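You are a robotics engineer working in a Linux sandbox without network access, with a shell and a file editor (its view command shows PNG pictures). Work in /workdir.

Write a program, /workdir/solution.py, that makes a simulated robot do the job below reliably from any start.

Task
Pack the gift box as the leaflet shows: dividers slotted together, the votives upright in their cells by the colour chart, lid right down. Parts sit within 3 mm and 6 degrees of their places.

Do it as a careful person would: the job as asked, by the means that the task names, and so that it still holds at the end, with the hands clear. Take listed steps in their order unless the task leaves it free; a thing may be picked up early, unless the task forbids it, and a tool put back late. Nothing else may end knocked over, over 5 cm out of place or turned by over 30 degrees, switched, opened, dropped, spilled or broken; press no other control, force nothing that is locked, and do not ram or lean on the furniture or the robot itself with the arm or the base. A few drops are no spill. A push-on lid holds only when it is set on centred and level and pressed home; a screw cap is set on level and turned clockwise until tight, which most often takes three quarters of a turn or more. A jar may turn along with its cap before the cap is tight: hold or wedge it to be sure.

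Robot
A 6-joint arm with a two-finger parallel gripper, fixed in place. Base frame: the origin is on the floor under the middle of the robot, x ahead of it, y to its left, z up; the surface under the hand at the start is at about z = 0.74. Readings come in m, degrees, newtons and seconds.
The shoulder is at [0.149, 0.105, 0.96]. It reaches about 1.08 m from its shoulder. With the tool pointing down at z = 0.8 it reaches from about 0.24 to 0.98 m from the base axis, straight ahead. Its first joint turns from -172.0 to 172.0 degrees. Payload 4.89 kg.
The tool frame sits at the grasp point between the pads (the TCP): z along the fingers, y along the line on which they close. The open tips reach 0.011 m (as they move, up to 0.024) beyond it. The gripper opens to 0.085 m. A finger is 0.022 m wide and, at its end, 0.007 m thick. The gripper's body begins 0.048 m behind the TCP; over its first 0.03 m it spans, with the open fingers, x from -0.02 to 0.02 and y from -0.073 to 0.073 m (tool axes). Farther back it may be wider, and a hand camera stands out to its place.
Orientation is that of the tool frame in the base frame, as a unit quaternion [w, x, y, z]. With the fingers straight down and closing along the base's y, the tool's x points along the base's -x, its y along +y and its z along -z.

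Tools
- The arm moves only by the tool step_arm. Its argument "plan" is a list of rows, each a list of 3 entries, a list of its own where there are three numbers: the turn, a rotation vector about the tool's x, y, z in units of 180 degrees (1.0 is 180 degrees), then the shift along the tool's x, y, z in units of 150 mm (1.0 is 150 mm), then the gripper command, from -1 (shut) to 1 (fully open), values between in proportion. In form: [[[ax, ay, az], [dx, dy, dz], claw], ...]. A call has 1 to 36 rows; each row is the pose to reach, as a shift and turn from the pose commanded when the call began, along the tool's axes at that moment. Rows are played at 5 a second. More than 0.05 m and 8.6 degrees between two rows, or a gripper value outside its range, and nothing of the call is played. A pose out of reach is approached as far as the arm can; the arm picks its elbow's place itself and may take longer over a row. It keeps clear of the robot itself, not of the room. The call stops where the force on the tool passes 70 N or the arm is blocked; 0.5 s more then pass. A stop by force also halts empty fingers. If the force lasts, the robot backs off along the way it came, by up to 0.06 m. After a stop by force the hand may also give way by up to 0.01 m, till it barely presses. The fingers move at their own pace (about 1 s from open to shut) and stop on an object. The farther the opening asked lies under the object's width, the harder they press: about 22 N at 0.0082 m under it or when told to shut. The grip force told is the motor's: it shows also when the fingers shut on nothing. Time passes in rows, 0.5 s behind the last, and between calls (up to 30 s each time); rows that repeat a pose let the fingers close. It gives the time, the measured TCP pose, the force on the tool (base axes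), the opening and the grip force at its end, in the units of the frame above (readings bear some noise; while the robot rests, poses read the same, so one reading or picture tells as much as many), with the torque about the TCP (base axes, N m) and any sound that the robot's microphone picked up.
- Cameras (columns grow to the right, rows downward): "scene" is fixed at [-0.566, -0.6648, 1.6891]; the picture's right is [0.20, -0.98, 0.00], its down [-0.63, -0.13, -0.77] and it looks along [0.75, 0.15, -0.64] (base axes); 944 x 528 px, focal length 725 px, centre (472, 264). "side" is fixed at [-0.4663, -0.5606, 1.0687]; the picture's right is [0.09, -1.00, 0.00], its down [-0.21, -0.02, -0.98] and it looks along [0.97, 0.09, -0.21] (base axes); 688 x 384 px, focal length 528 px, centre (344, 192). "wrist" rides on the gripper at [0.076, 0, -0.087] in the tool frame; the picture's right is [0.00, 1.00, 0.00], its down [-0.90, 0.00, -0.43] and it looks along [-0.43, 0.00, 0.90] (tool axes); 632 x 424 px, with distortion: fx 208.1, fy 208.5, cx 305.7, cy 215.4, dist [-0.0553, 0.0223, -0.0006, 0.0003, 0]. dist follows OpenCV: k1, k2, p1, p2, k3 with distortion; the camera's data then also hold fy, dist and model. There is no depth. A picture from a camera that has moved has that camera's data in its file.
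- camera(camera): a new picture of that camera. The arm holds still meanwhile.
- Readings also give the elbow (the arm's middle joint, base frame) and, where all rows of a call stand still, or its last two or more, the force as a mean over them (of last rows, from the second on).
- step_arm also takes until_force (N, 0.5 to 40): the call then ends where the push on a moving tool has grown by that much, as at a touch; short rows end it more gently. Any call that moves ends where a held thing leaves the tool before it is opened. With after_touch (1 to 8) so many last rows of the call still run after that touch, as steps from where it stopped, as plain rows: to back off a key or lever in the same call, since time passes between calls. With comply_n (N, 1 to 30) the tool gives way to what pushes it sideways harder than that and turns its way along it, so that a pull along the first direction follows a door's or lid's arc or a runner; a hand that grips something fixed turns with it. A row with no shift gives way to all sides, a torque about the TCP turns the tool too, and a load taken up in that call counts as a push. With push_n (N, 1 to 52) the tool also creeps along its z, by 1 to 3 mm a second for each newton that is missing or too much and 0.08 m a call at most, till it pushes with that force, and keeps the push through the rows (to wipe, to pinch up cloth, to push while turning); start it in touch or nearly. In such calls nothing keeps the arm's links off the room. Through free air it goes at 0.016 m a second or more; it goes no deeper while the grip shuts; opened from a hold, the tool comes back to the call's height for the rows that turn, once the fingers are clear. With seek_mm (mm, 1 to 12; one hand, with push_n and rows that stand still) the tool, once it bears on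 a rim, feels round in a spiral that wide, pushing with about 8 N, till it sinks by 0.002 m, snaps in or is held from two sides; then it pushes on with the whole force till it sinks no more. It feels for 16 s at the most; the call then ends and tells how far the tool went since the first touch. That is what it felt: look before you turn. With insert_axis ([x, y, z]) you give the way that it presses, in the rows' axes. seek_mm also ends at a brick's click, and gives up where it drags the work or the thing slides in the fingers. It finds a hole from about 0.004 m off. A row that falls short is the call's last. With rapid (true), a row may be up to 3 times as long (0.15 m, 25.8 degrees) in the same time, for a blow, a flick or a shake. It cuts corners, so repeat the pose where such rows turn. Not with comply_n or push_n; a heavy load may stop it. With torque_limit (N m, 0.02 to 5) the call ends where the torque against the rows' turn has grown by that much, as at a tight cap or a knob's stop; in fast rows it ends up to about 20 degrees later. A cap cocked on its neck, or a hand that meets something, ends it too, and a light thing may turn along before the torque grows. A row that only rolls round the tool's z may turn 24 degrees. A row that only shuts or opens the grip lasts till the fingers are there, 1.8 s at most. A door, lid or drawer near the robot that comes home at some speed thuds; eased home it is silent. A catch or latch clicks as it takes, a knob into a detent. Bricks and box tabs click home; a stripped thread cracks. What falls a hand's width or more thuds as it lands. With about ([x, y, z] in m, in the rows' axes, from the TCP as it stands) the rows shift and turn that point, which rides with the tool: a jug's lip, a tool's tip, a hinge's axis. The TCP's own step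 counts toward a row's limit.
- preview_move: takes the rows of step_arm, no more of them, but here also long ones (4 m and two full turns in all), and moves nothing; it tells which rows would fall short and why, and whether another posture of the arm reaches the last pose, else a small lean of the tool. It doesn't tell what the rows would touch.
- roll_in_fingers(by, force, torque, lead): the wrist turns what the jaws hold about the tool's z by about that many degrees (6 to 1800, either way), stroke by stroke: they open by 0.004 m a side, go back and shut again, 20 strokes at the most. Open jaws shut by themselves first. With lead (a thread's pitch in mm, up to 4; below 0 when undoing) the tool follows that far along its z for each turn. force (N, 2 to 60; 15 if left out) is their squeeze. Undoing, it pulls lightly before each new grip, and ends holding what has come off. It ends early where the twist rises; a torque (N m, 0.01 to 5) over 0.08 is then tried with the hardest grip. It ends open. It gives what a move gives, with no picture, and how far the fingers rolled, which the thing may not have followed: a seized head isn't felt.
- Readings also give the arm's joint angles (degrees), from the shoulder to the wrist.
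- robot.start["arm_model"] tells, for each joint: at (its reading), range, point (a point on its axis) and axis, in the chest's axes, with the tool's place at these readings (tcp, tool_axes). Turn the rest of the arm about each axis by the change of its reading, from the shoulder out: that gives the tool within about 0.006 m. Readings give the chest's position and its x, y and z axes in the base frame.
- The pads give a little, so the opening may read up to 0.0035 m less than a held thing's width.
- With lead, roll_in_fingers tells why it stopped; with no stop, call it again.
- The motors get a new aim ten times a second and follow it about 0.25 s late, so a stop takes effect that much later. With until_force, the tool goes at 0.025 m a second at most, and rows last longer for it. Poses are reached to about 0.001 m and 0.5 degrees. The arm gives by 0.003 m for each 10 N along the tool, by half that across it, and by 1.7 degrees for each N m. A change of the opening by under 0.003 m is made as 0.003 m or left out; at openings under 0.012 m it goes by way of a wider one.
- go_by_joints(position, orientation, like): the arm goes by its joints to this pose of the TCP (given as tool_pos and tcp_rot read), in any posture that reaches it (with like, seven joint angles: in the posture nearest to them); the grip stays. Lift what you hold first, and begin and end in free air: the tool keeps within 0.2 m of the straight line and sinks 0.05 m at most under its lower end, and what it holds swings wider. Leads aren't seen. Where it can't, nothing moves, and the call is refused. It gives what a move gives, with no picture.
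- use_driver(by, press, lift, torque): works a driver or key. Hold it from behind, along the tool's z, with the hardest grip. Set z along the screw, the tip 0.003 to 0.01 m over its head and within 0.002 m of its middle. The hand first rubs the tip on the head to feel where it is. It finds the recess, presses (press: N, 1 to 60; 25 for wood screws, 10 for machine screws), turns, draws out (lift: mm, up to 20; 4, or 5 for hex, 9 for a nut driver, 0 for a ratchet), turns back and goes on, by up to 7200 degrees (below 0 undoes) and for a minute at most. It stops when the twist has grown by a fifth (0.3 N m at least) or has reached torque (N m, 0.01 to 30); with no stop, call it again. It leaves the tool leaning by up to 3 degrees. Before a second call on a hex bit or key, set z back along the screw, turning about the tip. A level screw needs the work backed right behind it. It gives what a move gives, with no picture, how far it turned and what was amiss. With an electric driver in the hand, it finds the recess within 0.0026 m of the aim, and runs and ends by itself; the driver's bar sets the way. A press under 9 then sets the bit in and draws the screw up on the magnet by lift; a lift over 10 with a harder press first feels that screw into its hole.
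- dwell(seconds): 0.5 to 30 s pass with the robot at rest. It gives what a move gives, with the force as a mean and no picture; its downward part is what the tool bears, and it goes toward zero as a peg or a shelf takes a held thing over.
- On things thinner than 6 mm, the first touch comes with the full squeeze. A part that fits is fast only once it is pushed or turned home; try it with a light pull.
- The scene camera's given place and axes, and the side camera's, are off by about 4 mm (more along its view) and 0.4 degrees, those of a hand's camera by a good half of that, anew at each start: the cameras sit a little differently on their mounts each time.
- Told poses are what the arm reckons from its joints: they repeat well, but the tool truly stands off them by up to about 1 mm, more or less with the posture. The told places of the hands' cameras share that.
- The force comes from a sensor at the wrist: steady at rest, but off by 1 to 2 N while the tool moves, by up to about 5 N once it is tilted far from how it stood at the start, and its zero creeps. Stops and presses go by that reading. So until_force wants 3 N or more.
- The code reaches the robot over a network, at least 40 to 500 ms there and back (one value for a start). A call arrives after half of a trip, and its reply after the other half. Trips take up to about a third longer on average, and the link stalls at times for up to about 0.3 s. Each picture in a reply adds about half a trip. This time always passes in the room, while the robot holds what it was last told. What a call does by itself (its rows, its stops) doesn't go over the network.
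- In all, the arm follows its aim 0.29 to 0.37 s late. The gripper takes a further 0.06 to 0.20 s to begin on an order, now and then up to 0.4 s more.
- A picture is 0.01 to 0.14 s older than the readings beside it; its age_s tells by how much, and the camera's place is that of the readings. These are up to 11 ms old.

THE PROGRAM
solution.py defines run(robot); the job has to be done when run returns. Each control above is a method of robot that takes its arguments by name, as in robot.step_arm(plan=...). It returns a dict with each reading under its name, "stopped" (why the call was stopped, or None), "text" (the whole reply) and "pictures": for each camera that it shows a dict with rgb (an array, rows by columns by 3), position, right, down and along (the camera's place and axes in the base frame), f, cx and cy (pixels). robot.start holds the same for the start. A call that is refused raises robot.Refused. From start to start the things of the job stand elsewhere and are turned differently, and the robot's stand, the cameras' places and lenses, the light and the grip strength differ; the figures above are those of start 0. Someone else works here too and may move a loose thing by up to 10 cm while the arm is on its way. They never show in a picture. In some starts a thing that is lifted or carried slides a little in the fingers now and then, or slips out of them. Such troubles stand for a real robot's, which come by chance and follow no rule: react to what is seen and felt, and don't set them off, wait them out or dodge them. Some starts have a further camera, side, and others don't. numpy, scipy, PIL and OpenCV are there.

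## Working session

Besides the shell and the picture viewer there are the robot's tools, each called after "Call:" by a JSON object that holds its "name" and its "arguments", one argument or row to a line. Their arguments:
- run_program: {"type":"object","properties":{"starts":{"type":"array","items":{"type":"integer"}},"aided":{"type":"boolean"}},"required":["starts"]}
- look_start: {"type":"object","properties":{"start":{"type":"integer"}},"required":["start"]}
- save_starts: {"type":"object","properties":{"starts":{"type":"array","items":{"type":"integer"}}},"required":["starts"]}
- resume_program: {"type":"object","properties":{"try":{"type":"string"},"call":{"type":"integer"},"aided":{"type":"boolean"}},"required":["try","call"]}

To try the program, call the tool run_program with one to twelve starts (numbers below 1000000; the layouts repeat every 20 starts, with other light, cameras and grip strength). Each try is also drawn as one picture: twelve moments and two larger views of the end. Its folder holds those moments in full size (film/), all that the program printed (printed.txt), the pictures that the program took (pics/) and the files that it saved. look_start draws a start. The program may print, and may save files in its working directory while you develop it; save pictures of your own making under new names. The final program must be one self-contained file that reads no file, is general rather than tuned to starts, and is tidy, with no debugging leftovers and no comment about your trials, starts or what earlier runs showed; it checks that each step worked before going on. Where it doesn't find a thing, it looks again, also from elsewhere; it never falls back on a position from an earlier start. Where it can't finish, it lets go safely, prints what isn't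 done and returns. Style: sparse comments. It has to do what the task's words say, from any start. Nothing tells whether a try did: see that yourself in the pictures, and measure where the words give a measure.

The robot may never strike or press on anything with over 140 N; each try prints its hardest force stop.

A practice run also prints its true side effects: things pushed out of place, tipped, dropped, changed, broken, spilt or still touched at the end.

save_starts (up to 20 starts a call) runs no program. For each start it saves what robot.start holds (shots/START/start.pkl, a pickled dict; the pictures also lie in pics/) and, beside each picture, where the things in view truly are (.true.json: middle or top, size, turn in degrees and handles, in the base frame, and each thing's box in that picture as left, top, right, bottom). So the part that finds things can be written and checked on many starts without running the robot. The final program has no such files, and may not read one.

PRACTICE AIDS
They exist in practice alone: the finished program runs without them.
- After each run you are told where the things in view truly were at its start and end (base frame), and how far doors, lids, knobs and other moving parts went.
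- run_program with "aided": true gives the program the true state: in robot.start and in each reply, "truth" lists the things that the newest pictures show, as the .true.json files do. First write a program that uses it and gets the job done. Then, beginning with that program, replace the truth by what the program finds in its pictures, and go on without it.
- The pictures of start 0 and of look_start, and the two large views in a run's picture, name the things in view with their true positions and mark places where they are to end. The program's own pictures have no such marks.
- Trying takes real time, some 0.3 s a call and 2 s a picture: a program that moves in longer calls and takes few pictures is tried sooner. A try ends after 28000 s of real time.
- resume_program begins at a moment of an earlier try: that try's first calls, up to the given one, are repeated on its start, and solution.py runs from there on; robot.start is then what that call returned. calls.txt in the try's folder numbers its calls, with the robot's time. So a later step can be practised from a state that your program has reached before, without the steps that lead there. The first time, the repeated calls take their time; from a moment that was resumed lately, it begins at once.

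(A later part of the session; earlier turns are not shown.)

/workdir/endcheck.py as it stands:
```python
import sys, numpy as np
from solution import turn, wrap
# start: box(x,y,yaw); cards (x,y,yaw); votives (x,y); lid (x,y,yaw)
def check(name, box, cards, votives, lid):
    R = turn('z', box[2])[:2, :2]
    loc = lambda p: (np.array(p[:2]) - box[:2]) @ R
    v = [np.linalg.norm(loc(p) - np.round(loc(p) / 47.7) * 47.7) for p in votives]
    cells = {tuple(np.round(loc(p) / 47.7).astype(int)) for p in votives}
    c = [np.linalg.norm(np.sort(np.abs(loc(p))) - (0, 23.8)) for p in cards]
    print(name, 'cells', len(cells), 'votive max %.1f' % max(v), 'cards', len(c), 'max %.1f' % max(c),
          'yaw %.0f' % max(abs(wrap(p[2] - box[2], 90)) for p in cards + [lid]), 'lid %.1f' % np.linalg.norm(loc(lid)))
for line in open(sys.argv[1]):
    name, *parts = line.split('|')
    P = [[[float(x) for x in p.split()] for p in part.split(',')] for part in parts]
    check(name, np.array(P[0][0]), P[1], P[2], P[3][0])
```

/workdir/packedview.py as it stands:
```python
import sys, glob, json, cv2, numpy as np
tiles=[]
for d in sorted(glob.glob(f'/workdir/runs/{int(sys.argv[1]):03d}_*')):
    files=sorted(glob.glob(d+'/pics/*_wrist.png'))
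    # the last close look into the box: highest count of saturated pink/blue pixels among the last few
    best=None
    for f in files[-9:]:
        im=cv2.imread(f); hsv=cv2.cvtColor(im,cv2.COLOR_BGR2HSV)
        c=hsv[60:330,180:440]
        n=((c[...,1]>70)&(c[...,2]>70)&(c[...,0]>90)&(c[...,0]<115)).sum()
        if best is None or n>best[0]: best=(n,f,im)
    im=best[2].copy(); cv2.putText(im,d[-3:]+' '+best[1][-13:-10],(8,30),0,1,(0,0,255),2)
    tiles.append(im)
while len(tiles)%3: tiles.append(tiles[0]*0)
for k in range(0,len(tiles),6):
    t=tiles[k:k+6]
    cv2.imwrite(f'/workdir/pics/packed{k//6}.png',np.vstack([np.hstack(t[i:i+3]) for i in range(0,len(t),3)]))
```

View /workdir/pics/a.png

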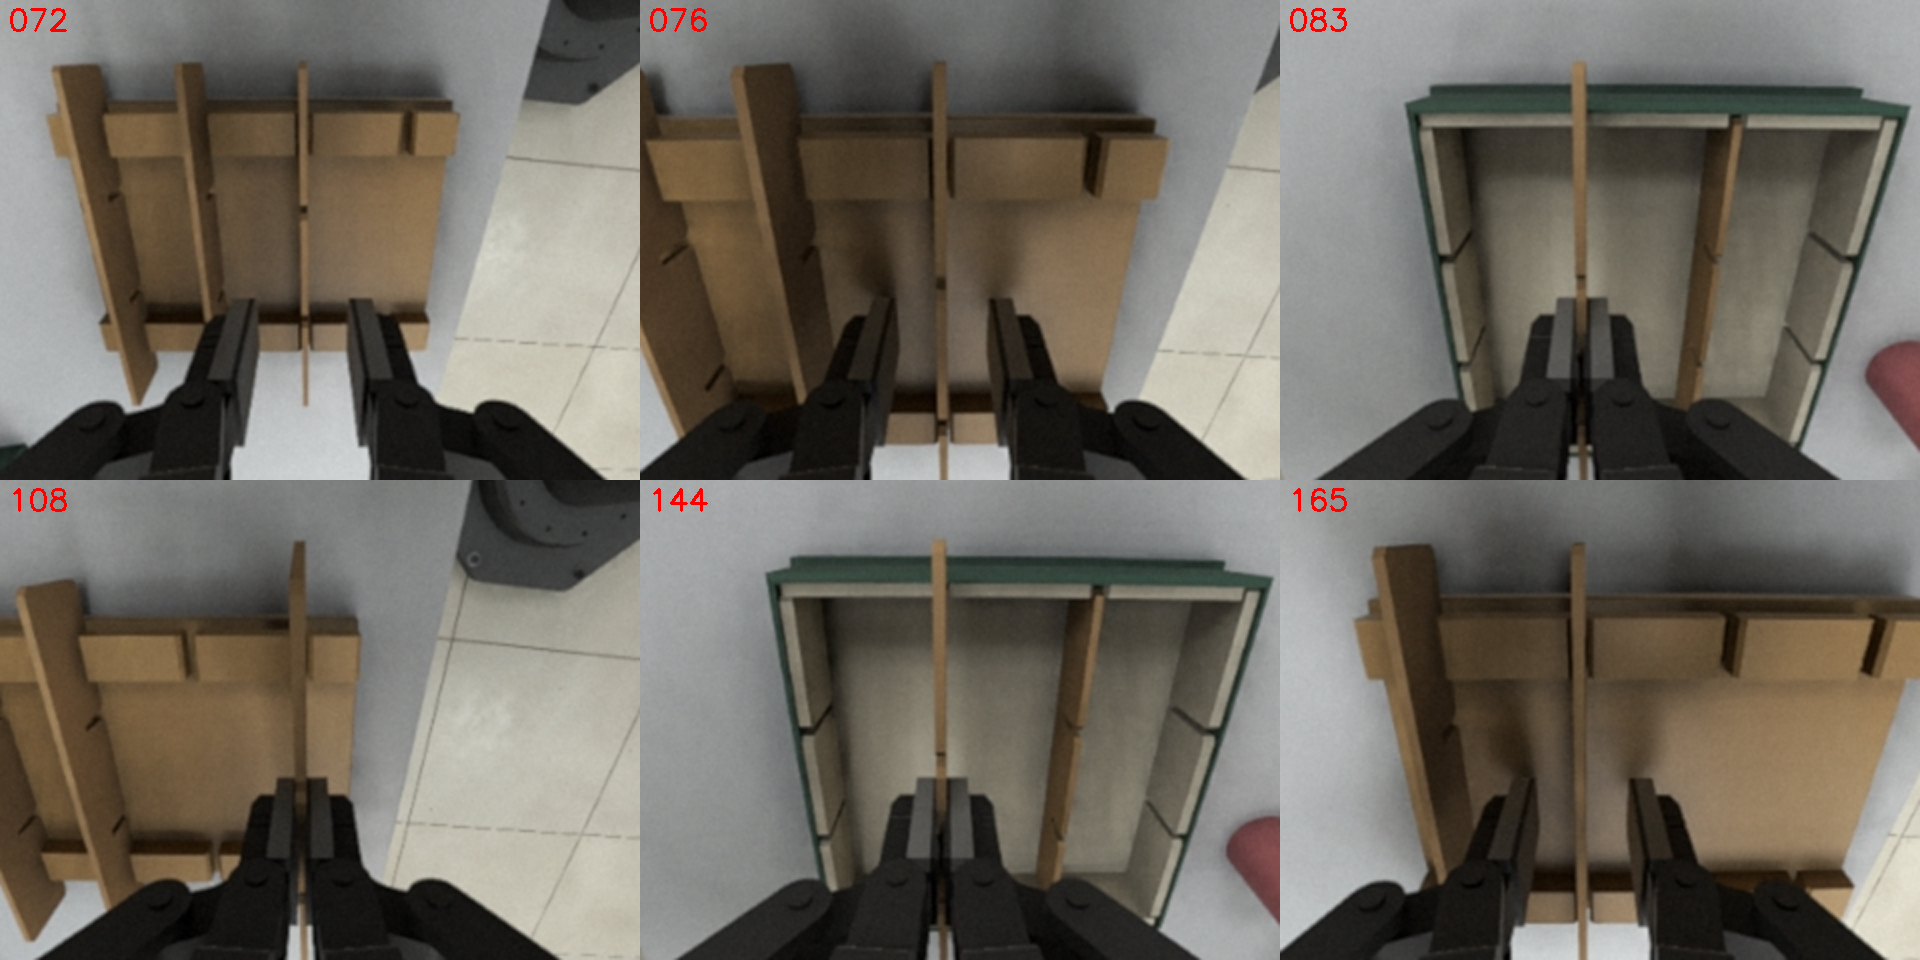

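Call:
{"name": "run_program", "arguments": {
  "starts": [1046,20759,73320,151884,268413,390907,444451,587215,612398,745602,863077,999989]
}}

```text
start 1046: the program ran to its end; ended at 455 s after 265 calls; force stops 0; side effects: none; picture: runs/037_start1046/film.png
truly, at the start (base frame, m): gift box middle [0.505, -0.424, 0.76], turned 64.0 degrees; card divider middle [0.65, -0.224, 0.767], turned -152.0 degrees; card divider middle [0.669, -0.26, 0.767], turned -152.0 degrees; card divider middle [0.688, -0.295, 0.767], turned -152.0 degrees; card divider middle [0.707, -0.33, 0.767], turned -152.0 degrees; votive middle [0.314, -0.46, 0.768], turned -20.0 degrees; votive middle [0.441, -0.568, 0.768], turned 55.0 degrees; votive middle [0.484, -0.62, 0.768], turned -48.0 degrees; votive middle [0.237, -0.505, 0.768], turned 142.0 degrees; votive middle [0.375, -0.524, 0.768], turned 75.0 degrees; votive middle [0.427, -0.739, 0.768], turned -103.0 degrees; votive middle [0.233, -0.599, 0.768], turned 148.0 degrees; votive middle [0.242, -0.731, 0.768], turned 166.0 degrees; votive middle [0.353, -0.692, 0.768], turned 90.0 degrees; gift lid middle [0.858, -0.113, 0.782], turned -99.0 degrees
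truly, at the end (base frame, m): gift box middle [0.507, -0.424, 0.76], turned 64.0 degrees; card divider middle [0.529, -0.435, 0.763], turned 64.0 degrees; card divider middle [0.485, -0.414, 0.763], turned 64.0 degrees; card divider middle [0.497, -0.446, 0.763], turned 154.0 degrees; card divider middle [0.518, -0.403, 0.763], turned 154.0 degrees; votive middle [0.507, -0.424, 0.776], turned -20.0 degrees; votive middle [0.531, -0.488, 0.776], turned 55.0 degrees; votive middle [0.486, -0.361, 0.776], turned -48.0 degrees; votive middle [0.486, -0.468, 0.776], turned 142.0 degrees; votive middle [0.57, -0.403, 0.776], turned 75.0 degrees; votive middle [0.465, -0.404, 0.776], turned -103.0 degrees; votive middle [0.527, -0.381, 0.776], turned 163.0 degrees; votive middle [0.444, -0.447, 0.776], turned -178.0 degrees; votive middle [0.55, -0.445, 0.776], turned 90.0 degrees; gift lid middle [0.508, -0.424, 0.79], turned -116.0 degrees; leaflet middle [0.728, -0.594, 0.873], turned -131.0 degrees
The box is packed and its lid is down.

start 20759: the program ran to its end; ended at 432 s after 266 calls; force stops 0; side effects: none; picture: runs/037_start20759/film.png
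truly, at the start (base frame, m): gift box middle [0.451, -0.384, 0.76], turned 137.0 degrees; card divider middle [0.487, -0.119, 0.767], turned -130.0 degrees; card divider middle [0.517, -0.145, 0.767], turned -130.0 degrees; card divider middle [0.548, -0.171, 0.767], turned -130.0 degrees; card divider middle [0.579, -0.196, 0.767], turned -130.0 degrees; votive middle [0.287, -0.442, 0.768], turned 37.0 degrees; votive middle [0.518, -0.525, 0.768], turned 40.0 degrees; votive middle [0.36, -0.531, 0.768], turned 99.0 degrees; votive middle [0.231, -0.47, 0.768], turned 53.0 degrees; votive middle [0.172, -0.514, 0.768], turned -10.0 degrees; votive middle [0.282, -0.582, 0.768], turned 73.0 degrees; votive middle [0.072, -0.531, 0.768], turned -32.0 degrees; votive middle [0.308, -0.679, 0.768], turned 64.0 degrees; votive middle [0.263, -0.745, 0.768], turned 90.0 degrees; gift lid middle [0.861, -0.112, 0.782], turned 154.0 degrees
truly, at the end (base frame, m): gift box middle [0.45, -0.387, 0.76], turned 136.0 degrees; card divider middle [0.467, -0.404, 0.763], turned 46.0 degrees; card divider middle [0.432, -0.371, 0.763], turned 46.0 degrees; card divider middle [0.433, -0.405, 0.763], turned 136.0 degrees; card divider middle [0.466, -0.37, 0.763], turned 136.0 degrees; votive middle [0.448, -0.321, 0.776], turned 52.0 degrees; votive middle [0.451, -0.455, 0.776], turned 11.0 degrees; votive middle [0.449, -0.388, 0.776], turned 84.0 degrees; votive middle [0.517, -0.387, 0.776], turned 53.0 degrees; votive middle [0.415, -0.355, 0.776], turned -10.0 degrees; votive middle [0.417, -0.422, 0.776], turned 58.0 degrees; votive middle [0.381, -0.39, 0.776], turned -32.0 degrees; votive middle [0.484, -0.421, 0.776], turned 49.0 degrees; votive middle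 [0.482, -0.354, 0.776], turned 89.0 degrees; gift lid middle [0.45, -0.387, 0.79], turned 136.0 degrees; divider rack middle [0.533, -0.158, 0.751], turned -130.0 degrees
The box is packed and its lid is down.

start 73320: the program ran to its end; ended at 548 s after 266 calls; force stops 0; side effects: none; picture: runs/037_start73320/film.png
truly, at the start (base frame, m): gift box middle [0.46, -0.407, 0.76], turned -144.0 degrees; card divider middle [0.534, -0.214, 0.767], turned -118.0 degrees; card divider middle [0.569, -0.233, 0.767], turned -118.0 degrees; card divider middle [0.604, -0.252, 0.767], turned -118.0 degrees; card divider middle [0.64, -0.271, 0.767], turned -118.0 degrees; votive middle [0.305, -0.37, 0.768], turned -127.0 degrees; votive middle [0.328, -0.479, 0.768], turned 71.0 degrees; votive middle [0.443, -0.618, 0.768], turned 114.0 degrees; votive middle [0.245, -0.547, 0.768], turned 36.0 degrees; votive middle [0.317, -0.596, 0.768], turned 55.0 degrees; votive middle [0.272, -0.66, 0.768], turned -171.0 degrees; votive middle [0.165, -0.564, 0.768], turned 159.0 degrees; votive middle [0.207, -0.697, 0.768], turned 175.0 degrees; votive middle [0.328, -0.752, 0.768], turned 95.0 degrees; gift lid middle [0.841, -0.164, 0.782], turned 123.0 degrees
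truly, at the end (base frame, m): gift box middle [0.46, -0.406, 0.76], turned -143.0 degrees; card divider middle [0.474, -0.426, 0.763], turned 37.0 degrees; card divider middle [0.446, -0.387, 0.763], turned 37.0 degrees; card divider middle [0.441, -0.42, 0.763], turned -53.0 degrees; card divider middle [0.479, -0.392, 0.763], turned -53.0 degrees; votive middle [0.46, -0.405, 0.776], turned -67.0 degrees; votive middle [0.451, -0.472, 0.776], turned 41.0 degrees; votive middle [0.471, -0.339, 0.776], turned 174.0 degrees; votive middle [0.421, -0.435, 0.776], turned 21.0 degrees; votive middle [0.527, -0.415, 0.776], turned 115.0 degrees; votive middle [0.432, -0.367, 0.776], turned -96.0 degrees; votive middle [0.49, -0.445, 0.776], turned 143.0 degrees; votive middle [0.393, -0.396, 0.776], turned 160.0 degrees; votive middle [0.499, -0.377, 0.776], turned 170.0 degrees; gift lid middle [0.46, -0.406, 0.79], turned 36.0 degrees; divider rack middle [0.587, -0.242, 0.751], turned -118.0 degrees
The box is packed and its lid is down.

start 151884: the program ran to its end; ended at 481 s after 272 calls; force stops 0; side effects: none; picture: runs/037_start151884/film.png
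truly, at the start (base frame, m): gift box middle [0.433, -0.297, 0.76], turned -125.0 degrees; card divider middle [0.514, -0.117, 0.767], turned -109.0 degrees; card divider middle [0.552, -0.13, 0.767], turned -109.0 degrees; card divider middle [0.589, -0.144, 0.767], turned -109.0 degrees; card divider middle [0.627, -0.157, 0.767], turned -109.0 degrees; votive middle [0.241, -0.399, 0.768], turned 104.0 degrees; votive middle [0.312, -0.42, 0.768], turned 49.0 degrees; votive middle [0.463, -0.462, 0.768], turned 144.0 degrees; votive middle [0.19, -0.479, 0.768], turned -88.0 degrees; votive middle [0.373, -0.516, 0.768], turned 71.0 degrees; votive middle [0.344, -0.588, 0.768], turned 110.0 degrees; votive middle [0.104, -0.514, 0.768], turned 29.0 degrees; votive middle [0.167, -0.597, 0.768], turned 142.0 degrees; votive middle [0.264, -0.568, 0.768], turned 53.0 degrees; gift lid middle [0.783, -0.022, 0.782], turned -78.0 degrees; divider rack middle [0.571, -0.137, 0.751], turned -109.0 degrees
truly, at the end (base frame, m): gift box middle [0.433, -0.299, 0.76], turned -125.0 degrees; card divider middle [0.453, -0.313, 0.763], turned -125.0 degrees; card divider middle [0.414, -0.285, 0.763], turned -125.0 degrees; card divider middle [0.419, -0.318, 0.763], turned -35.0 degrees; card divider middle [0.447, -0.279, 0.763], turned -35.0 degrees; votive middle [0.422, -0.233, 0.776], turned 104.0 degrees; votive middle [0.434, -0.3, 0.776], turned 34.0 degrees; votive middle [0.444, -0.365, 0.776], turned 114.0 degrees; votive middle [0.405, -0.338, 0.776], turned -89.0 degrees; votive middle [0.5, -0.288, 0.776], turned 56.0 degrees; votive middle [0.394, -0.271, 0.776], turned 94.0 degrees; votive middle [0.46, -0.26, 0.776], turned 44.0 degrees;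 votive middle [0.366, -0.311, 0.776], turned 142.0 degrees; votive middle [0.472, -0.327, 0.776], turned 53.0 degrees; gift lid middle [0.433, -0.299, 0.79], turned -125.0 degrees; divider rack middle [0.57, -0.137, 0.751], turned -109.0 degrees
Setback: the pink votive is not where it was.
The box is packed and its lid is down.

start 268413: the program ran to its end; ended at 484 s after 268 calls; force stops 0; side effects: none; picture: runs/037_start268413/film.png
truly, at the start (base frame, m): gift box middle [0.506, -0.323, 0.76], turned -130.0 degrees; card divider middle [0.541, -0.09, 0.767], turned -127.0 degrees; card divider middle [0.574, -0.113, 0.767], turned -127.0 degrees; card divider middle [0.606, -0.137, 0.767], turned -127.0 degrees; card divider middle [0.638, -0.161, 0.767], turned -127.0 degrees; votive middle [0.289, -0.312, 0.768], turned -142.0 degrees; votive middle [0.35, -0.411, 0.768], turned -57.0 degrees; votive middle [0.42, -0.451, 0.768], turned -28.0 degrees; votive middle [0.261, -0.45, 0.768], turned 41.0 degrees; votive middle [0.354, -0.499, 0.768], turned 122.0 degrees; votive middle [0.472, -0.611, 0.768], turned -178.0 degrees; votive middle [0.224, -0.518, 0.768], turned -139.0 degrees; votive middle [0.225, -0.676, 0.768], turned -145.0 degrees; votive middle [0.35, -0.624, 0.768], turned -134.0 degrees; gift lid middle [0.883, -0.038, 0.782], turned -77.0 degrees; divider rack middle [0.59, -0.125, 0.751], turned -127.0 degrees
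truly, at the end (base frame, m): gift box middle [0.506, -0.324, 0.76], turned -130.0 degrees; card divider middle [0.524, -0.34, 0.763], turned 50.0 degrees; card divider middle [0.488, -0.309, 0.763], turned 50.0 degrees; card divider middle [0.49, -0.343, 0.763], turned 140.0 degrees; card divider middle [0.521, -0.306, 0.763], turned 140.0 degrees; votive middle [0.499, -0.257, 0.776], turned -76.0 degrees; votive middle [0.505, -0.324, 0.776], turned -87.0 degrees; votive middle [0.511, -0.392, 0.776], turned -58.0 degrees; votive middle [0.475, -0.361, 0.776], turned 26.0 degrees; votive middle [0.573, -0.32, 0.776], turned 107.0 degrees; votive middle [0.469, -0.295, 0.776], turned 167.0 degrees; votive middle [0.537, -0.289, 0.776], turned -140.0 degrees; votive middle [0.439, -0.331, 0.776], turned -145.0 degrees; votive middle [0.542, -0.355, 0.776], turned -149.0 degrees; gift lid middle [0.506, -0.324, 0.79], turned -130.0 degrees; leaflet middle [0.718, -0.447, 0.873], turned -144.0 degrees
The box is packed and its lid is down.

start 390907: the program ran to its end; ended at 472 s after 266 calls; force stops 0; side effects: none; picture: runs/037_start390907/film.png
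truly, at the start (base frame, m): gift box middle [0.587, -0.408, 0.76], turned -133.0 degrees; card divider middle [0.692, -0.235, 0.767], turned -147.0 degrees; card divider middle [0.714, -0.268, 0.767], turned -147.0 degrees; card divider middle [0.736, -0.302, 0.767], turned -147.0 degrees; card divider middle [0.758, -0.335, 0.767], turned -147.0 degrees; votive middle [0.424, -0.36, 0.768], turned -87.0 degrees; votive middle [0.408, -0.458, 0.768], turned -26.0 degrees; votive middle [0.536, -0.547, 0.768], turned -55.0 degrees; votive middle [0.307, -0.507, 0.768], turned -31.0 degrees; votive middle [0.403, -0.574, 0.768], turned 115.0 degrees; votive middle [0.486, -0.63, 0.768], turned -161.0 degrees; votive middle [0.233, -0.68, 0.768], turned 128.0 degrees; votive middle [0.342, -0.661, 0.768], turned -176.0 degrees; votive middle [0.403, -0.731, 0.768], turned 132.0 degrees; gift lid middle [0.96, -0.19, 0.782], turned -132.0 degrees
truly, at the end (base frame, m): gift box middle [0.586, -0.408, 0.76], turned -134.0 degrees; card divider middle [0.603, -0.425, 0.763], turned 46.0 degrees; card divider middle [0.569, -0.391, 0.763], turned 46.0 degrees; card divider middle [0.569, -0.425, 0.763], turned 136.0 degrees; card divider middle [0.603, -0.391, 0.763], turned 136.0 degrees; votive middle [0.586, -0.408, 0.776], turned -132.0 degrees; votive middle [0.585, -0.34, 0.776], turned 34.0 degrees; votive middle [0.586, -0.476, 0.776], turned -84.0 degrees; votive middle [0.551, -0.375, 0.776], turned -47.0 degrees; votive middle [0.552, -0.442, 0.776], turned 83.0 degrees; votive middle [0.653, -0.407, 0.776], turned -101.0 degrees; votive middle [0.518, -0.408, 0.776], turned 126.0 degrees; votive middle [0.619, -0.441, 0.776], turned 169.0 degrees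; votive middle [0.619, -0.373, 0.776], turned -153.0 degrees; gift lid middle [0.586, -0.408, 0.79], turned -135.0 degrees; divider rack middle [0.725, -0.285, 0.751], turned -147.0 degrees
The box is packed and its lid is down.

start 444451: the program ran to its end; ended at 469 s after 300 calls; force stops 0; side effects: none; picture: runs/037_start444451/film.png
truly, at the start (base frame, m): gift box middle [0.606, -0.364, 0.76], turned -54.0 degrees; card divider middle [0.692, -0.189, 0.767], turned -135.0 degrees; card divider middle [0.72, -0.217, 0.767], turned -135.0 degrees; card divider middle [0.748, -0.245, 0.767], turned -135.0 degrees; card divider middle [0.777, -0.274, 0.767], turned -135.0 degrees; votive middle [0.381, -0.357, 0.768], turned -134.0 degrees; votive middle [0.46, -0.495, 0.768], turned -156.0 degrees; votive middle [0.594, -0.551, 0.768], turned -75.0 degrees; votive middle [0.338, -0.444, 0.768], turned 43.0 degrees; votive middle [0.391, -0.528, 0.768], turned -165.0 degrees; votive middle [0.48, -0.629, 0.768], turned -32.0 degrees; votive middle [0.288, -0.529, 0.768], turned -24.0 degrees; votive middle [0.313, -0.605, 0.768], turned -132.0 degrees; votive middle [0.39, -0.677, 0.768], turned -62.0 degrees; gift lid middle [0.891, 0.037, 0.782], turned -61.0 degrees
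truly, at the end (base frame, m): gift box middle [0.608, -0.367, 0.76], turned -54.0 degrees; card divider middle [0.622, -0.386, 0.763], turned -144.0 degrees; card divider middle [0.594, -0.348, 0.763], turned -144.0 degrees; card divider middle [0.588, -0.381, 0.763], turned 126.0 degrees; card divider middle [0.628, -0.353, 0.763], turned 126.0 degrees; votive middle [0.617, -0.301, 0.776], turned -89.0 degrees; votive middle [0.607, -0.368, 0.776], turned -110.0 degrees; votive middle [0.596, -0.434, 0.776], turned -30.0 degrees; votive middle [0.568, -0.395, 0.776], turned 103.0 degrees; votive middle [0.674, -0.379, 0.776], turned -105.0 degrees; votive middle [0.578, -0.329, 0.776], turned 28.0 degrees; votive middle [0.635, -0.405, 0.776], turned 32.0 degrees; votive middle [0.541, -0.357, 0.776], turned -72.0 degrees; votive middle [0.646, -0.339, 0.776], turned 2.0 degrees; gift lid middle [0.608, -0.367, 0.79], turned -144.0 degrees; divider rack middle [0.735, -0.232, 0.751], turned -135.0 degrees
Setback: the lid slipped out of the fingers.
Setback: the lid slipped out of the fingers.
The box is packed and its lid is down.

start 587215: the program ran to its end; ended at 458 s after 263 calls; force stops 0; side effects: none; picture: runs/037_start587215/film.png
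truly, at the start (base frame, m): gift box middle [0.54, -0.31, 0.76], turned 138.0 degrees; card divider middle [0.637, -0.11, 0.767], turned -154.0 degrees; card divider middle [0.654, -0.146, 0.767], turned -154.0 degrees; card divider middle [0.672, -0.181, 0.767], turned -154.0 degrees; card divider middle [0.69, -0.217, 0.767], turned -154.0 degrees; votive middle [0.42, -0.412, 0.768], turned -72.0 degrees; votive middle [0.458, -0.485, 0.768], turned -42.0 degrees; votive middle [0.516, -0.62, 0.768], turned 55.0 degrees; votive middle [0.318, -0.397, 0.768], turned 44.0 degrees; votive middle [0.284, -0.489, 0.768], turned 97.0 degrees; votive middle [0.427, -0.546, 0.768], turned 16.0 degrees; votive middle [0.217, -0.451, 0.768], turned 159.0 degrees; votive middle [0.291, -0.603, 0.768], turned 157.0 degrees; votive middle [0.365, -0.642, 0.768], turned -97.0 degrees; gift lid middle [0.832, 0.014, 0.782], turned 167.0 degrees
truly, at the end (base frame, m): gift box middle [0.542, -0.309, 0.76], turned 138.0 degrees; card divider middle [0.56, -0.325, 0.763], turned 48.0 degrees; card divider middle [0.524, -0.293, 0.763], turned -132.0 degrees; card divider middle [0.527, -0.327, 0.763], turned 138.0 degrees; card divider middle [0.558, -0.291, 0.763], turned 138.0 degrees; votive middle [0.545, -0.376, 0.776], turned -102.0 degrees; votive middle [0.542, -0.309, 0.776], turned 33.0 degrees; votive middle [0.54, -0.242, 0.776], turned 115.0 degrees; votive middle [0.611, -0.306, 0.776], turned 104.0 degrees; votive middle [0.506, -0.278, 0.776], turned 172.0 degrees; votive middle [0.51, -0.344, 0.776], turned -14.0 degrees; votive middle [0.578, -0.342, 0.776], turned 144.0 degrees; votive middle [0.476, -0.312, 0.776], turned 143.0 degrees; votive middle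 [0.574, -0.273, 0.776], turned -22.0 degrees; gift lid middle [0.542, -0.309, 0.79], turned 138.0 degrees; divider rack middle [0.663, -0.163, 0.751], turned -154.0 degrees
The box is packed and its lid is down.

start 612398: the program ran to its end; ended at 777 s after 416 calls; force stops 0; side effects: none; picture: runs/037_start612398/film.png
truly, at the start (base frame, m): gift box middle [0.592, -0.454, 0.76], turned -130.0 degrees; card divider middle [0.647, -0.208, 0.767], turned -135.0 degrees; card divider middle [0.675, -0.236, 0.767], turned -135.0 degrees; card divider middle [0.704, -0.265, 0.767], turned -135.0 degrees; card divider middle [0.732, -0.293, 0.767], turned -135.0 degrees; votive middle [0.377, -0.469, 0.768], turned -149.0 degrees; votive middle [0.441, -0.588, 0.768], turned -146.0 degrees; votive middle [0.484, -0.53, 0.768], turned 141.0 degrees; votive middle [0.302, -0.423, 0.768], turned 60.0 degrees; votive middle [0.317, -0.585, 0.768], turned -44.0 degrees; votive middle [0.491, -0.629, 0.768], turned -54.0 degrees; votive middle [0.192, -0.556, 0.768], turned 160.0 degrees; votive middle [0.248, -0.615, 0.768], turned 15.0 degrees; votive middle [0.298, -0.767, 0.768], turned -128.0 degrees; gift lid middle [0.936, -0.187, 0.782], turned -65.0 degrees
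truly, at the end (base frame, m): gift box middle [0.592, -0.457, 0.76], turned -130.0 degrees; card divider middle [0.611, -0.473, 0.763], turned 50.0 degrees; card divider middle [0.574, -0.442, 0.763], turned 50.0 degrees; card divider middle [0.577, -0.475, 0.763], turned 140.0 degrees; card divider middle [0.608, -0.439, 0.763], turned 140.0 degrees; votive middle [0.588, -0.39, 0.776], turned -164.0 degrees; votive middle [0.592, -0.458, 0.776], turned -161.0 degrees; votive middle [0.598, -0.525, 0.776], turned 156.0 degrees; votive middle [0.562, -0.494, 0.776], turned 45.0 degrees; votive middle [0.555, -0.427, 0.776], turned -59.0 degrees; votive middle [0.659, -0.452, 0.776], turned -69.0 degrees; votive middle [0.623, -0.421, 0.776], turned 156.0 degrees; votive middle [0.63, -0.489, 0.776], turned 15.0 degrees; votive middle [0.526, -0.463, 0.776], turned -124.0 degrees; gift lid middle [0.593, -0.457, 0.79], turned -130.0 degrees; leaflet middle [0.812, -0.6, 0.873], turned -129.0 degrees
Setback: the divider (slots up) slipped out of the fingers.
Setback: the divider (slots up) slipped out of the fingers.
The box is packed and its lid is down.

start 745602: the program ran to its end; ended at 403 s after 262 calls; force stops 0; side effects: none; picture: runs/037_start745602/film.png
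truly, at the start (base frame, m): gift box middle [0.518, -0.307, 0.76], turned -137.0 degrees; card divider middle [0.643, -0.144, 0.767], turned -147.0 degrees; card divider middle [0.665, -0.177, 0.767], turned -147.0 degrees; card divider middle [0.687, -0.211, 0.767], turned -147.0 degrees; card divider middle [0.709, -0.244, 0.767], turned -147.0 degrees; votive middle [0.398, -0.21, 0.768], turned 24.0 degrees; votive middle [0.399, -0.438, 0.768], turned 43.0 degrees; votive middle [0.472, -0.499, 0.768], turned 42.0 degrees; votive middle [0.331, -0.317, 0.768], turned -162.0 degrees; votive middle [0.308, -0.483, 0.768], turned 38.0 degrees; votive middle [0.352, -0.55, 0.768], turned -42.0 degrees; votive middle [0.189, -0.421, 0.768], turned -96.0 degrees; votive middle [0.258, -0.588, 0.768], turned -155.0 degrees; votive middle [0.378, -0.621, 0.768], turned 123.0 degrees; gift lid middle [0.856, -0.055, 0.782], turned -86.0 degrees; divider rack middle [0.676, -0.194, 0.751], turned -147.0 degrees
truly, at the end (base frame, m): gift box middle [0.518, -0.31, 0.76], turned -137.0 degrees; card divider middle [0.534, -0.327, 0.763], turned -137.0 degrees; card divider middle [0.502, -0.292, 0.763], turned -137.0 degrees; card divider middle [0.501, -0.326, 0.763], turned 133.0 degrees; card divider middle [0.536, -0.293, 0.763], turned 133.0 degrees; votive middle [0.516, -0.377, 0.776], turned -21.0 degrees; votive middle [0.517, -0.31, 0.776], turned 102.0 degrees; votive middle [0.52, -0.242, 0.776], turned 102.0 degrees; votive middle [0.586, -0.313, 0.776], turned -102.0 degrees; votive middle [0.483, -0.343, 0.776], turned 9.0 degrees; votive middle [0.485, -0.276, 0.776], turned 18.0 degrees; votive middle [0.552, -0.277, 0.776], turned -20.0 degrees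; votive middle [0.452, -0.307, 0.776], turned -80.0 degrees; votive middle [0.55, -0.345, 0.776], turned -162.0 degrees; gift lid middle [0.518, -0.31, 0.79], turned -137.0 degrees; leaflet middle [0.739, -0.449, 0.873], turned -133.0 degrees
The box is packed and its lid is down.

start 863077: the program ran to its end; ended at 495 s after 281 calls; force stops 0; side effects: none; picture: runs/037_start863077/film.png
truly, at the start (base frame, m): gift box middle [0.533, -0.327, 0.76], turned 42.0 degrees; card divider middle [0.663, -0.113, 0.767], turned -153.0 degrees; card divider middle [0.682, -0.149, 0.767], turned -153.0 degrees; card divider middle [0.7, -0.184, 0.767], turned -153.0 degrees; card divider middle [0.719, -0.22, 0.767], turned -153.0 degrees; votive middle [0.339, -0.369, 0.768], turned -101.0 degrees; votive middle [0.448, -0.424, 0.768], turned 74.0 degrees; votive middle [0.586, -0.461, 0.768], turned -50.0 degrees; votive middle [0.284, -0.454, 0.768], turned 73.0 degrees; votive middle [0.393, -0.471, 0.768], turned 145.0 degrees; votive middle [0.464, -0.536, 0.768], turned -3.0 degrees; votive middle [0.215, -0.543, 0.768], turned -75.0 degrees; votive middle [0.297, -0.642, 0.768], turned -171.0 degrees; votive middle [0.402, -0.573, 0.768], turned -7.0 degrees; gift lid middle [0.908, -0.027, 0.782], turned -67.0 degrees; colour chart middle [0.544, -0.787, 0.809], turned -134.0 degrees
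truly, at the end (base frame, m): gift box middle [0.534, -0.326, 0.76], turned 42.0 degrees; card divider middle [0.55, -0.344, 0.763], turned -138.0 degrees; card divider middle [0.518, -0.308, 0.763], turned -138.0 degrees; card divider middle [0.516, -0.342, 0.763], turned 132.0 degrees; card divider middle [0.552, -0.31, 0.763], turned 132.0 degrees; votive middle [0.537, -0.258, 0.776], turned -40.0 degrees; votive middle [0.53, -0.393, 0.776], turned 74.0 degrees; votive middle [0.534, -0.325, 0.776], turned -6.0 degrees; votive middle [0.502, -0.291, 0.776], turned 133.0 degrees; votive middle [0.601, -0.33, 0.776], turned -154.0 degrees; votive middle [0.499, -0.356, 0.776], turned 57.0 degrees; votive middle [0.569, -0.293, 0.776], turned 4.0 degrees; votive middle [0.467, -0.322, 0.776], turned -96.0 degrees; votive middle [0.567, -0.361, 0.776], turned 53.0 degrees; gift lid middle [0.534, -0.325, 0.79], turned -138.0 degrees; divider rack middle [0.691, -0.166, 0.751], turned -152.0 degrees
Setback: the lid slipped out of the fingers.
The box is packed and its lid is down.

start 999989: the program ran to its end; ended at 499 s after 265 calls; force stops 0; side effects: none; picture: runs/037_start999989/film.png
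truly, at the start (base frame, m): gift box middle [0.445, -0.329, 0.76], turned 63.0 degrees; card divider middle [0.508, -0.097, 0.767], turned -141.0 degrees; card divider middle [0.533, -0.128, 0.767], turned -141.0 degrees; card divider middle [0.558, -0.159, 0.767], turned -141.0 degrees; card divider middle [0.583, -0.19, 0.767], turned -141.0 degrees; votive middle [0.298, -0.411, 0.768], turned -122.0 degrees; votive middle [0.366, -0.476, 0.768], turned -10.0 degrees; votive middle [0.436, -0.568, 0.768], turned -110.0 degrees; votive middle [0.233, -0.462, 0.768], turned 80.0 degrees; votive middle [0.273, -0.585, 0.768], turned -116.0 degrees; votive middle [0.35, -0.626, 0.768], turned 82.0 degrees; votive middle [0.14, -0.542, 0.768], turned 94.0 degrees; votive middle [0.202, -0.683, 0.768], turned 41.0 degrees; votive middle [0.286, -0.695, 0.768], turned -49.0 degrees; gift lid middle [0.822, -0.074, 0.782], turned 134.0 degrees; divider rack middle [0.545, -0.143, 0.751], turned -141.0 degrees
truly, at the end (base frame, m): gift box middle [0.445, -0.329, 0.76], turned 62.0 degrees; card divider middle [0.466, -0.34, 0.763], turned 62.0 degrees; card divider middle [0.423, -0.317, 0.763], turned 62.0 degrees; card divider middle [0.434, -0.349, 0.763], turned 152.0 degrees; card divider middle [0.456, -0.307, 0.763], turned 152.0 degrees; votive middle [0.445, -0.329, 0.776], turned -122.0 degrees; votive middle [0.466, -0.393, 0.776], turned -25.0 degrees; votive middle [0.425, -0.264, 0.776], turned -125.0 degrees; votive middle [0.509, -0.309, 0.776], turned 79.0 degrees; votive middle [0.424, -0.37, 0.776], turned -116.0 degrees; votive middle [0.403, -0.307, 0.776], turned 82.0 degrees; votive middle [0.487, -0.35, 0.776], turned 108.0 degrees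; votive middle [0.381, -0.348, 0.776], turned 56.0 degrees; votive middle [0.467, -0.287, 0.776], turned -50.0 degrees; gift lid middle [0.445, -0.328, 0.79], turned 62.0 degrees; divider rack middle [0.545, -0.143, 0.751], turned -141.0 degrees
The box is packed and its lid is down.
```

```bash
cd /workdir && python3 - <<'EOF'
import cv2,numpy as np,glob,json
d='runs/035_start200/pics/'
fs=sorted(glob.glob(d+'*_wrist.png'))[4:12]
t=[]
for f in fs:
    im=cv2.resize(cv2.imread(f),None,fx=.6,fy=.6); j=json.load(open(f[:-3]+'json'))
    cv2.putText(im,f[-13:-10]+' z%.2f'%j['position'][2],(8,25),0,.7,(0,0,255),2); t.append(im)
cv2.imwrite('pics/a.png',np.vstack([np.hstack(t[:4]),np.hstack(t[4:])]))
EOF
```

```text
(no output)
```

View /workdir/pics/a.png

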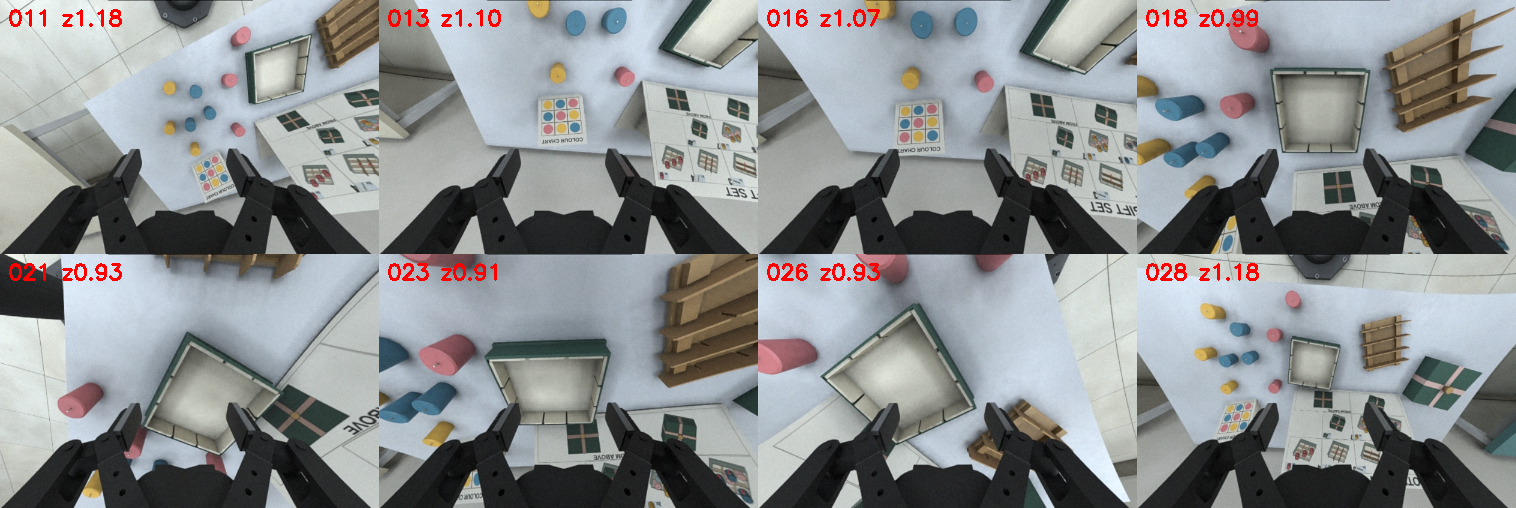

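```bash
cd /workdir && cat > e037.txt <<'EOF'
1046|507 -424 64|529 -435 64,485 -414 64,497 -446 154,518 -403 154|507 -424,531 -488,486 -361,486 -468,570 -403,465 -404,527 -381,444 -447,550 -445|508 -424 -116
20759|450 -387 136|467 -404 46,432 -371 46,433 -405 136,466 -370 136|448 -321,451 -455,449 -388,517 -387,415 -355,417 -422,381 -390,484 -421,482 -354|450 -387 136
73320|460 -406 -143|474 -426 37,446 -387 37,441 -420 -53,479 -392 -53|460 -405,451 -472,471 -339,421 -435,527 -415,432 -367,490 -445,393 -396,499 -377|460 -406 36
151884|433 -299 -125|453 -313 -125,414 -285 -125,419 -318 -35,447 -279 -35|422 -233,434 -300,444 -365,405 -338,500 -288,394 -271,460 -260,366 -311,472 -327|433 -299 -125
268413|506 -324 -130|524 -340 50,488 -309 50,490 -343 140,521 -306 140|499 -257,505 -324,511 -392,475 -361,573 -320,469 -295,537 -289,439 -331,542 -355|506 -324 -130
390907|586 -408 -134|603 -425 46,569 -391 46,569 -425 136,603 -391 136|586 -408,585 -340,586 -476,551 -375,552 -442,653 -407,518 -408,619 -441,619 -373|586 -408 -135
444451|608 -367 -54|622 -386 -144,594 -348 -144,588 -381 126,628 -353 126|617 -301,607 -368,596 -434,568 -395,674 -379,578 -329,635 -405,541 -357,646 -339|608 -367 -144
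587215|542 -309 138|560 -325 48,524 -293 -132,527 -327 138,558 -291 138|545 -376,542 -309,540 -242,611 -306,506 -278,510 -344,578 -342,476 -312,574 -273|542 -309 138
612398|592 -457 -130|611 -473 50,574 -442 50,577 -475 140,608 -439 140|588 -390,592 -458,598 -525,562 -494,555 -427,659 -452,623 -421,630 -489,526 -463|593 -457 -130
745602|518 -310 -137|534 -327 -137,502 -292 -137,501 -326 133,536 -293 133|516 -377,517 -310,520 -242,586 -313,483 -343,485 -276,552 -277,452 -307,550 -345|518 -310 -137
863077|534 -326 42|550 -344 -138,518 -308 -138,516 -342 132,552 -310 132|537 -258,530 -393,534 -325,502 -291,601 -330,499 -356,569 -293,467 -322,567 -361|534 -325 -138
999989|445 -329 62|466 -340 62,423 -317 62,434 -349 152,456 -307 152|445 -329,466 -393,425 -264,509 -309,424 -370,403 -307,487 -350,381 -348,467 -287|445 -328 62
EOF
python3 endcheck.py e037.txt; python3 packedview.py 37
python3 - <<'EOF'
import cv2,numpy as np
a=cv2.imread('/workdir/pics/packed0.png');b=cv2.imread('/workdir/pics/packed1.png')
cv2.imwrite('/workdir/pics/packed_all.png',cv2.resize(np.vstack([a,b]),None,fx=.7,fy=.7,interpolation=cv2.INTER_AREA))
EOF
cat runs/03[567]_*/printed.txt | sort | uniq -c; grep -l slipped runs/03[567]_*/printed.txt | wc -l; grep -lE 'not where|do not agree' runs/03[567]_*/printed.txt | wc -l
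cmp solution.py runs/037_start999989/solution.py && cmp solution.py runs/035_start200/solution.py && echo same; grep -nE '\bopen\(|pickle|json|truth|dev\b|sleep' solution.py
```

```text
1046 cells 9 votive max 2.0 cards 4 max 0.8 yaw 0 lid 1.0
20759 cells 9 votive max 2.4 cards 4 max 1.0 yaw 0 lid 0.0
73320 cells 9 votive max 1.6 cards 4 max 1.0 yaw 1 lid 0.0
151884 cells 9 votive max 1.4 cards 4 max 0.6 yaw 0 lid 0.0
268413 cells 9 votive max 1.9 cards 4 max 1.0 yaw 0 lid 0.0
390907 cells 9 votive max 1.3 cards 4 max 0.5 yaw 1 lid 0.0
444451 cells 9 votive max 2.0 cards 4 max 0.7 yaw 0 lid 0.0
587215 cells 9 votive max 1.7 cards 4 max 1.0 yaw 0 lid 0.0
612398 cells 9 votive max 2.0 cards 4 max 1.0 yaw 0 lid 1.0
745602 cells 9 votive max 1.6 cards 4 max 1.0 yaw 0 lid 0.0
863077 cells 9 votive max 2.0 cards 4 max 0.3 yaw 0 lid 1.0
999989 cells 9 votive max 1.8 cards 4 max 1.3 yaw 0 lid 1.0
      1 Setback: the divider (slots down) is not where it was.
      4 Setback: the divider (slots down) slipped out of the fingers.
      2 Setback: the divider (slots up) slipped out of the fingers.
      1 Setback: the divider did not go down.
      1 Setback: the lid is not where it was.
      4 Setback: the lid slipped out of the fingers.
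      3 Setback: the pink votive is not where it was.
      1 Setback: the views of the box do not agree.
      2 Setback: the yellow votive is not where it was.
     32 The box is packed and its lid is down.
6
8
same
```

View /workdir/pics/packed_all.png

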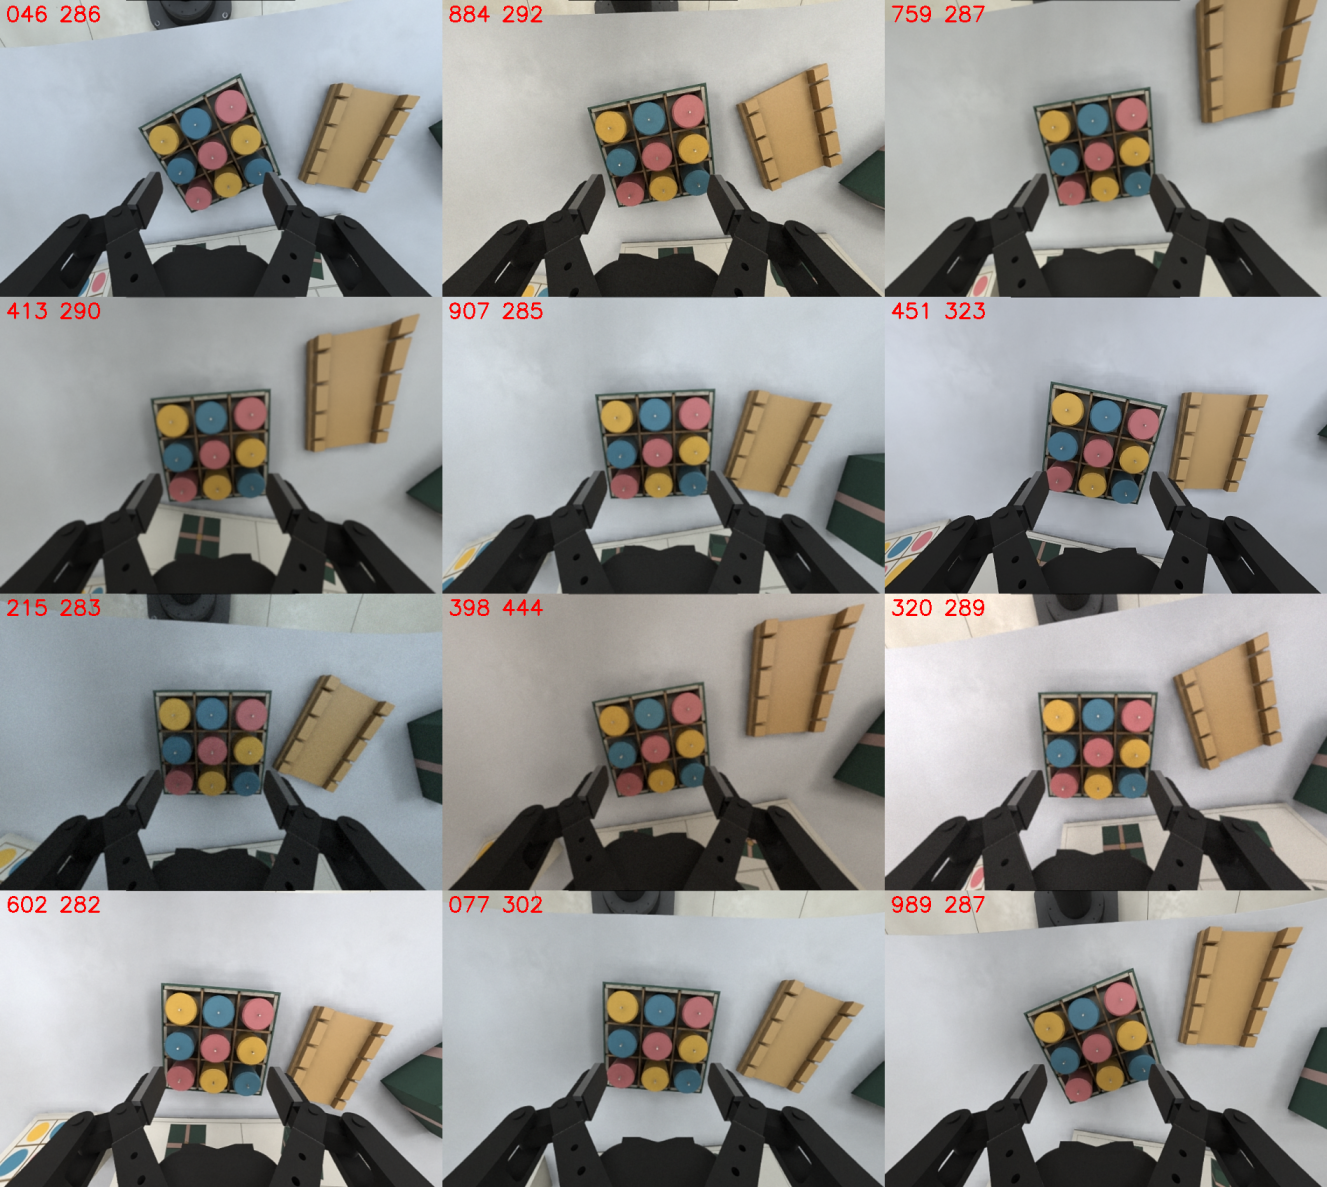

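View /workdir/runs/037_start612398/film.png

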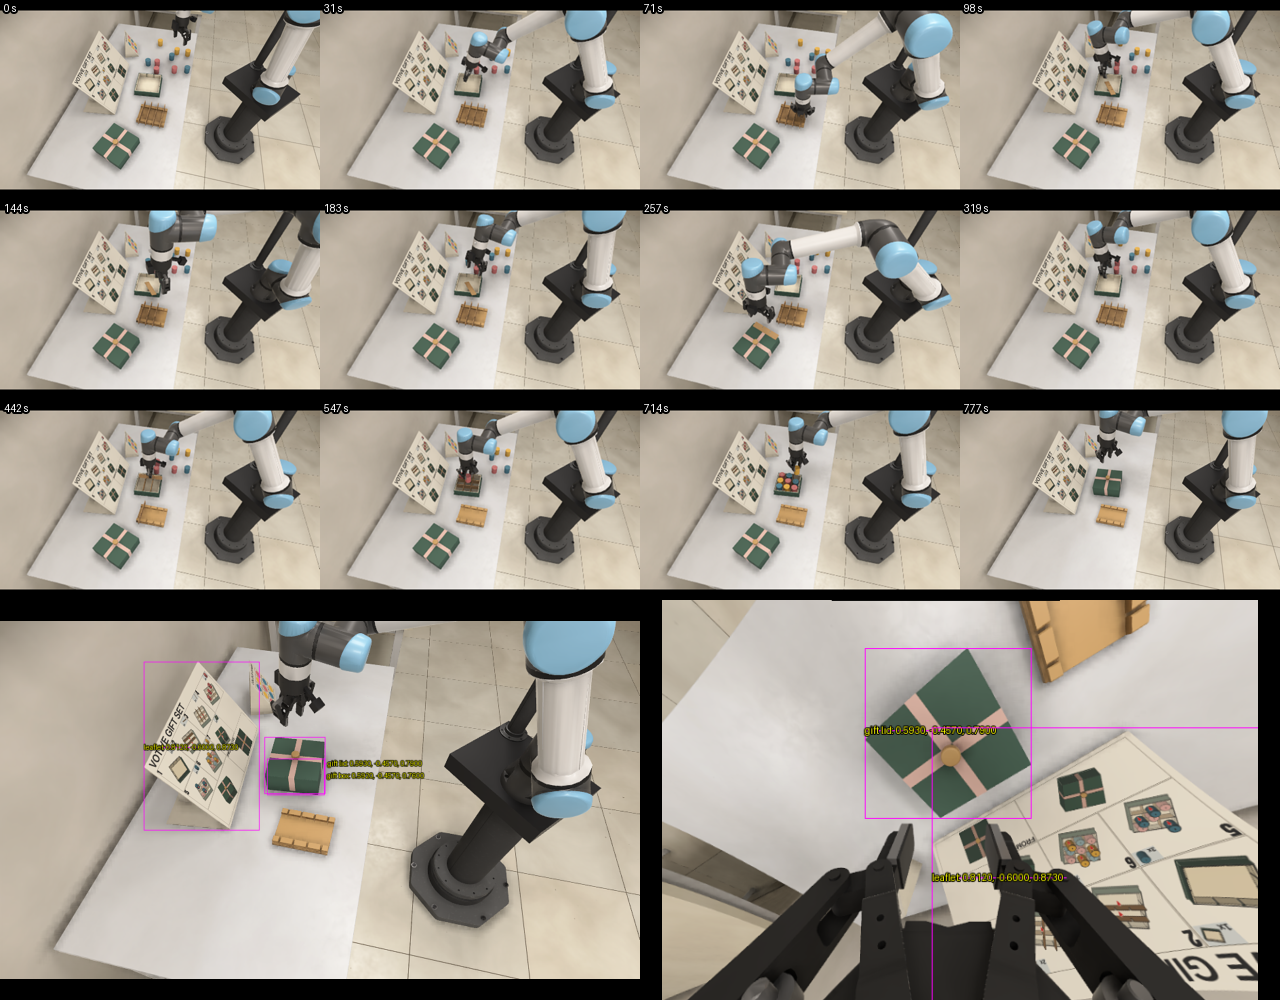

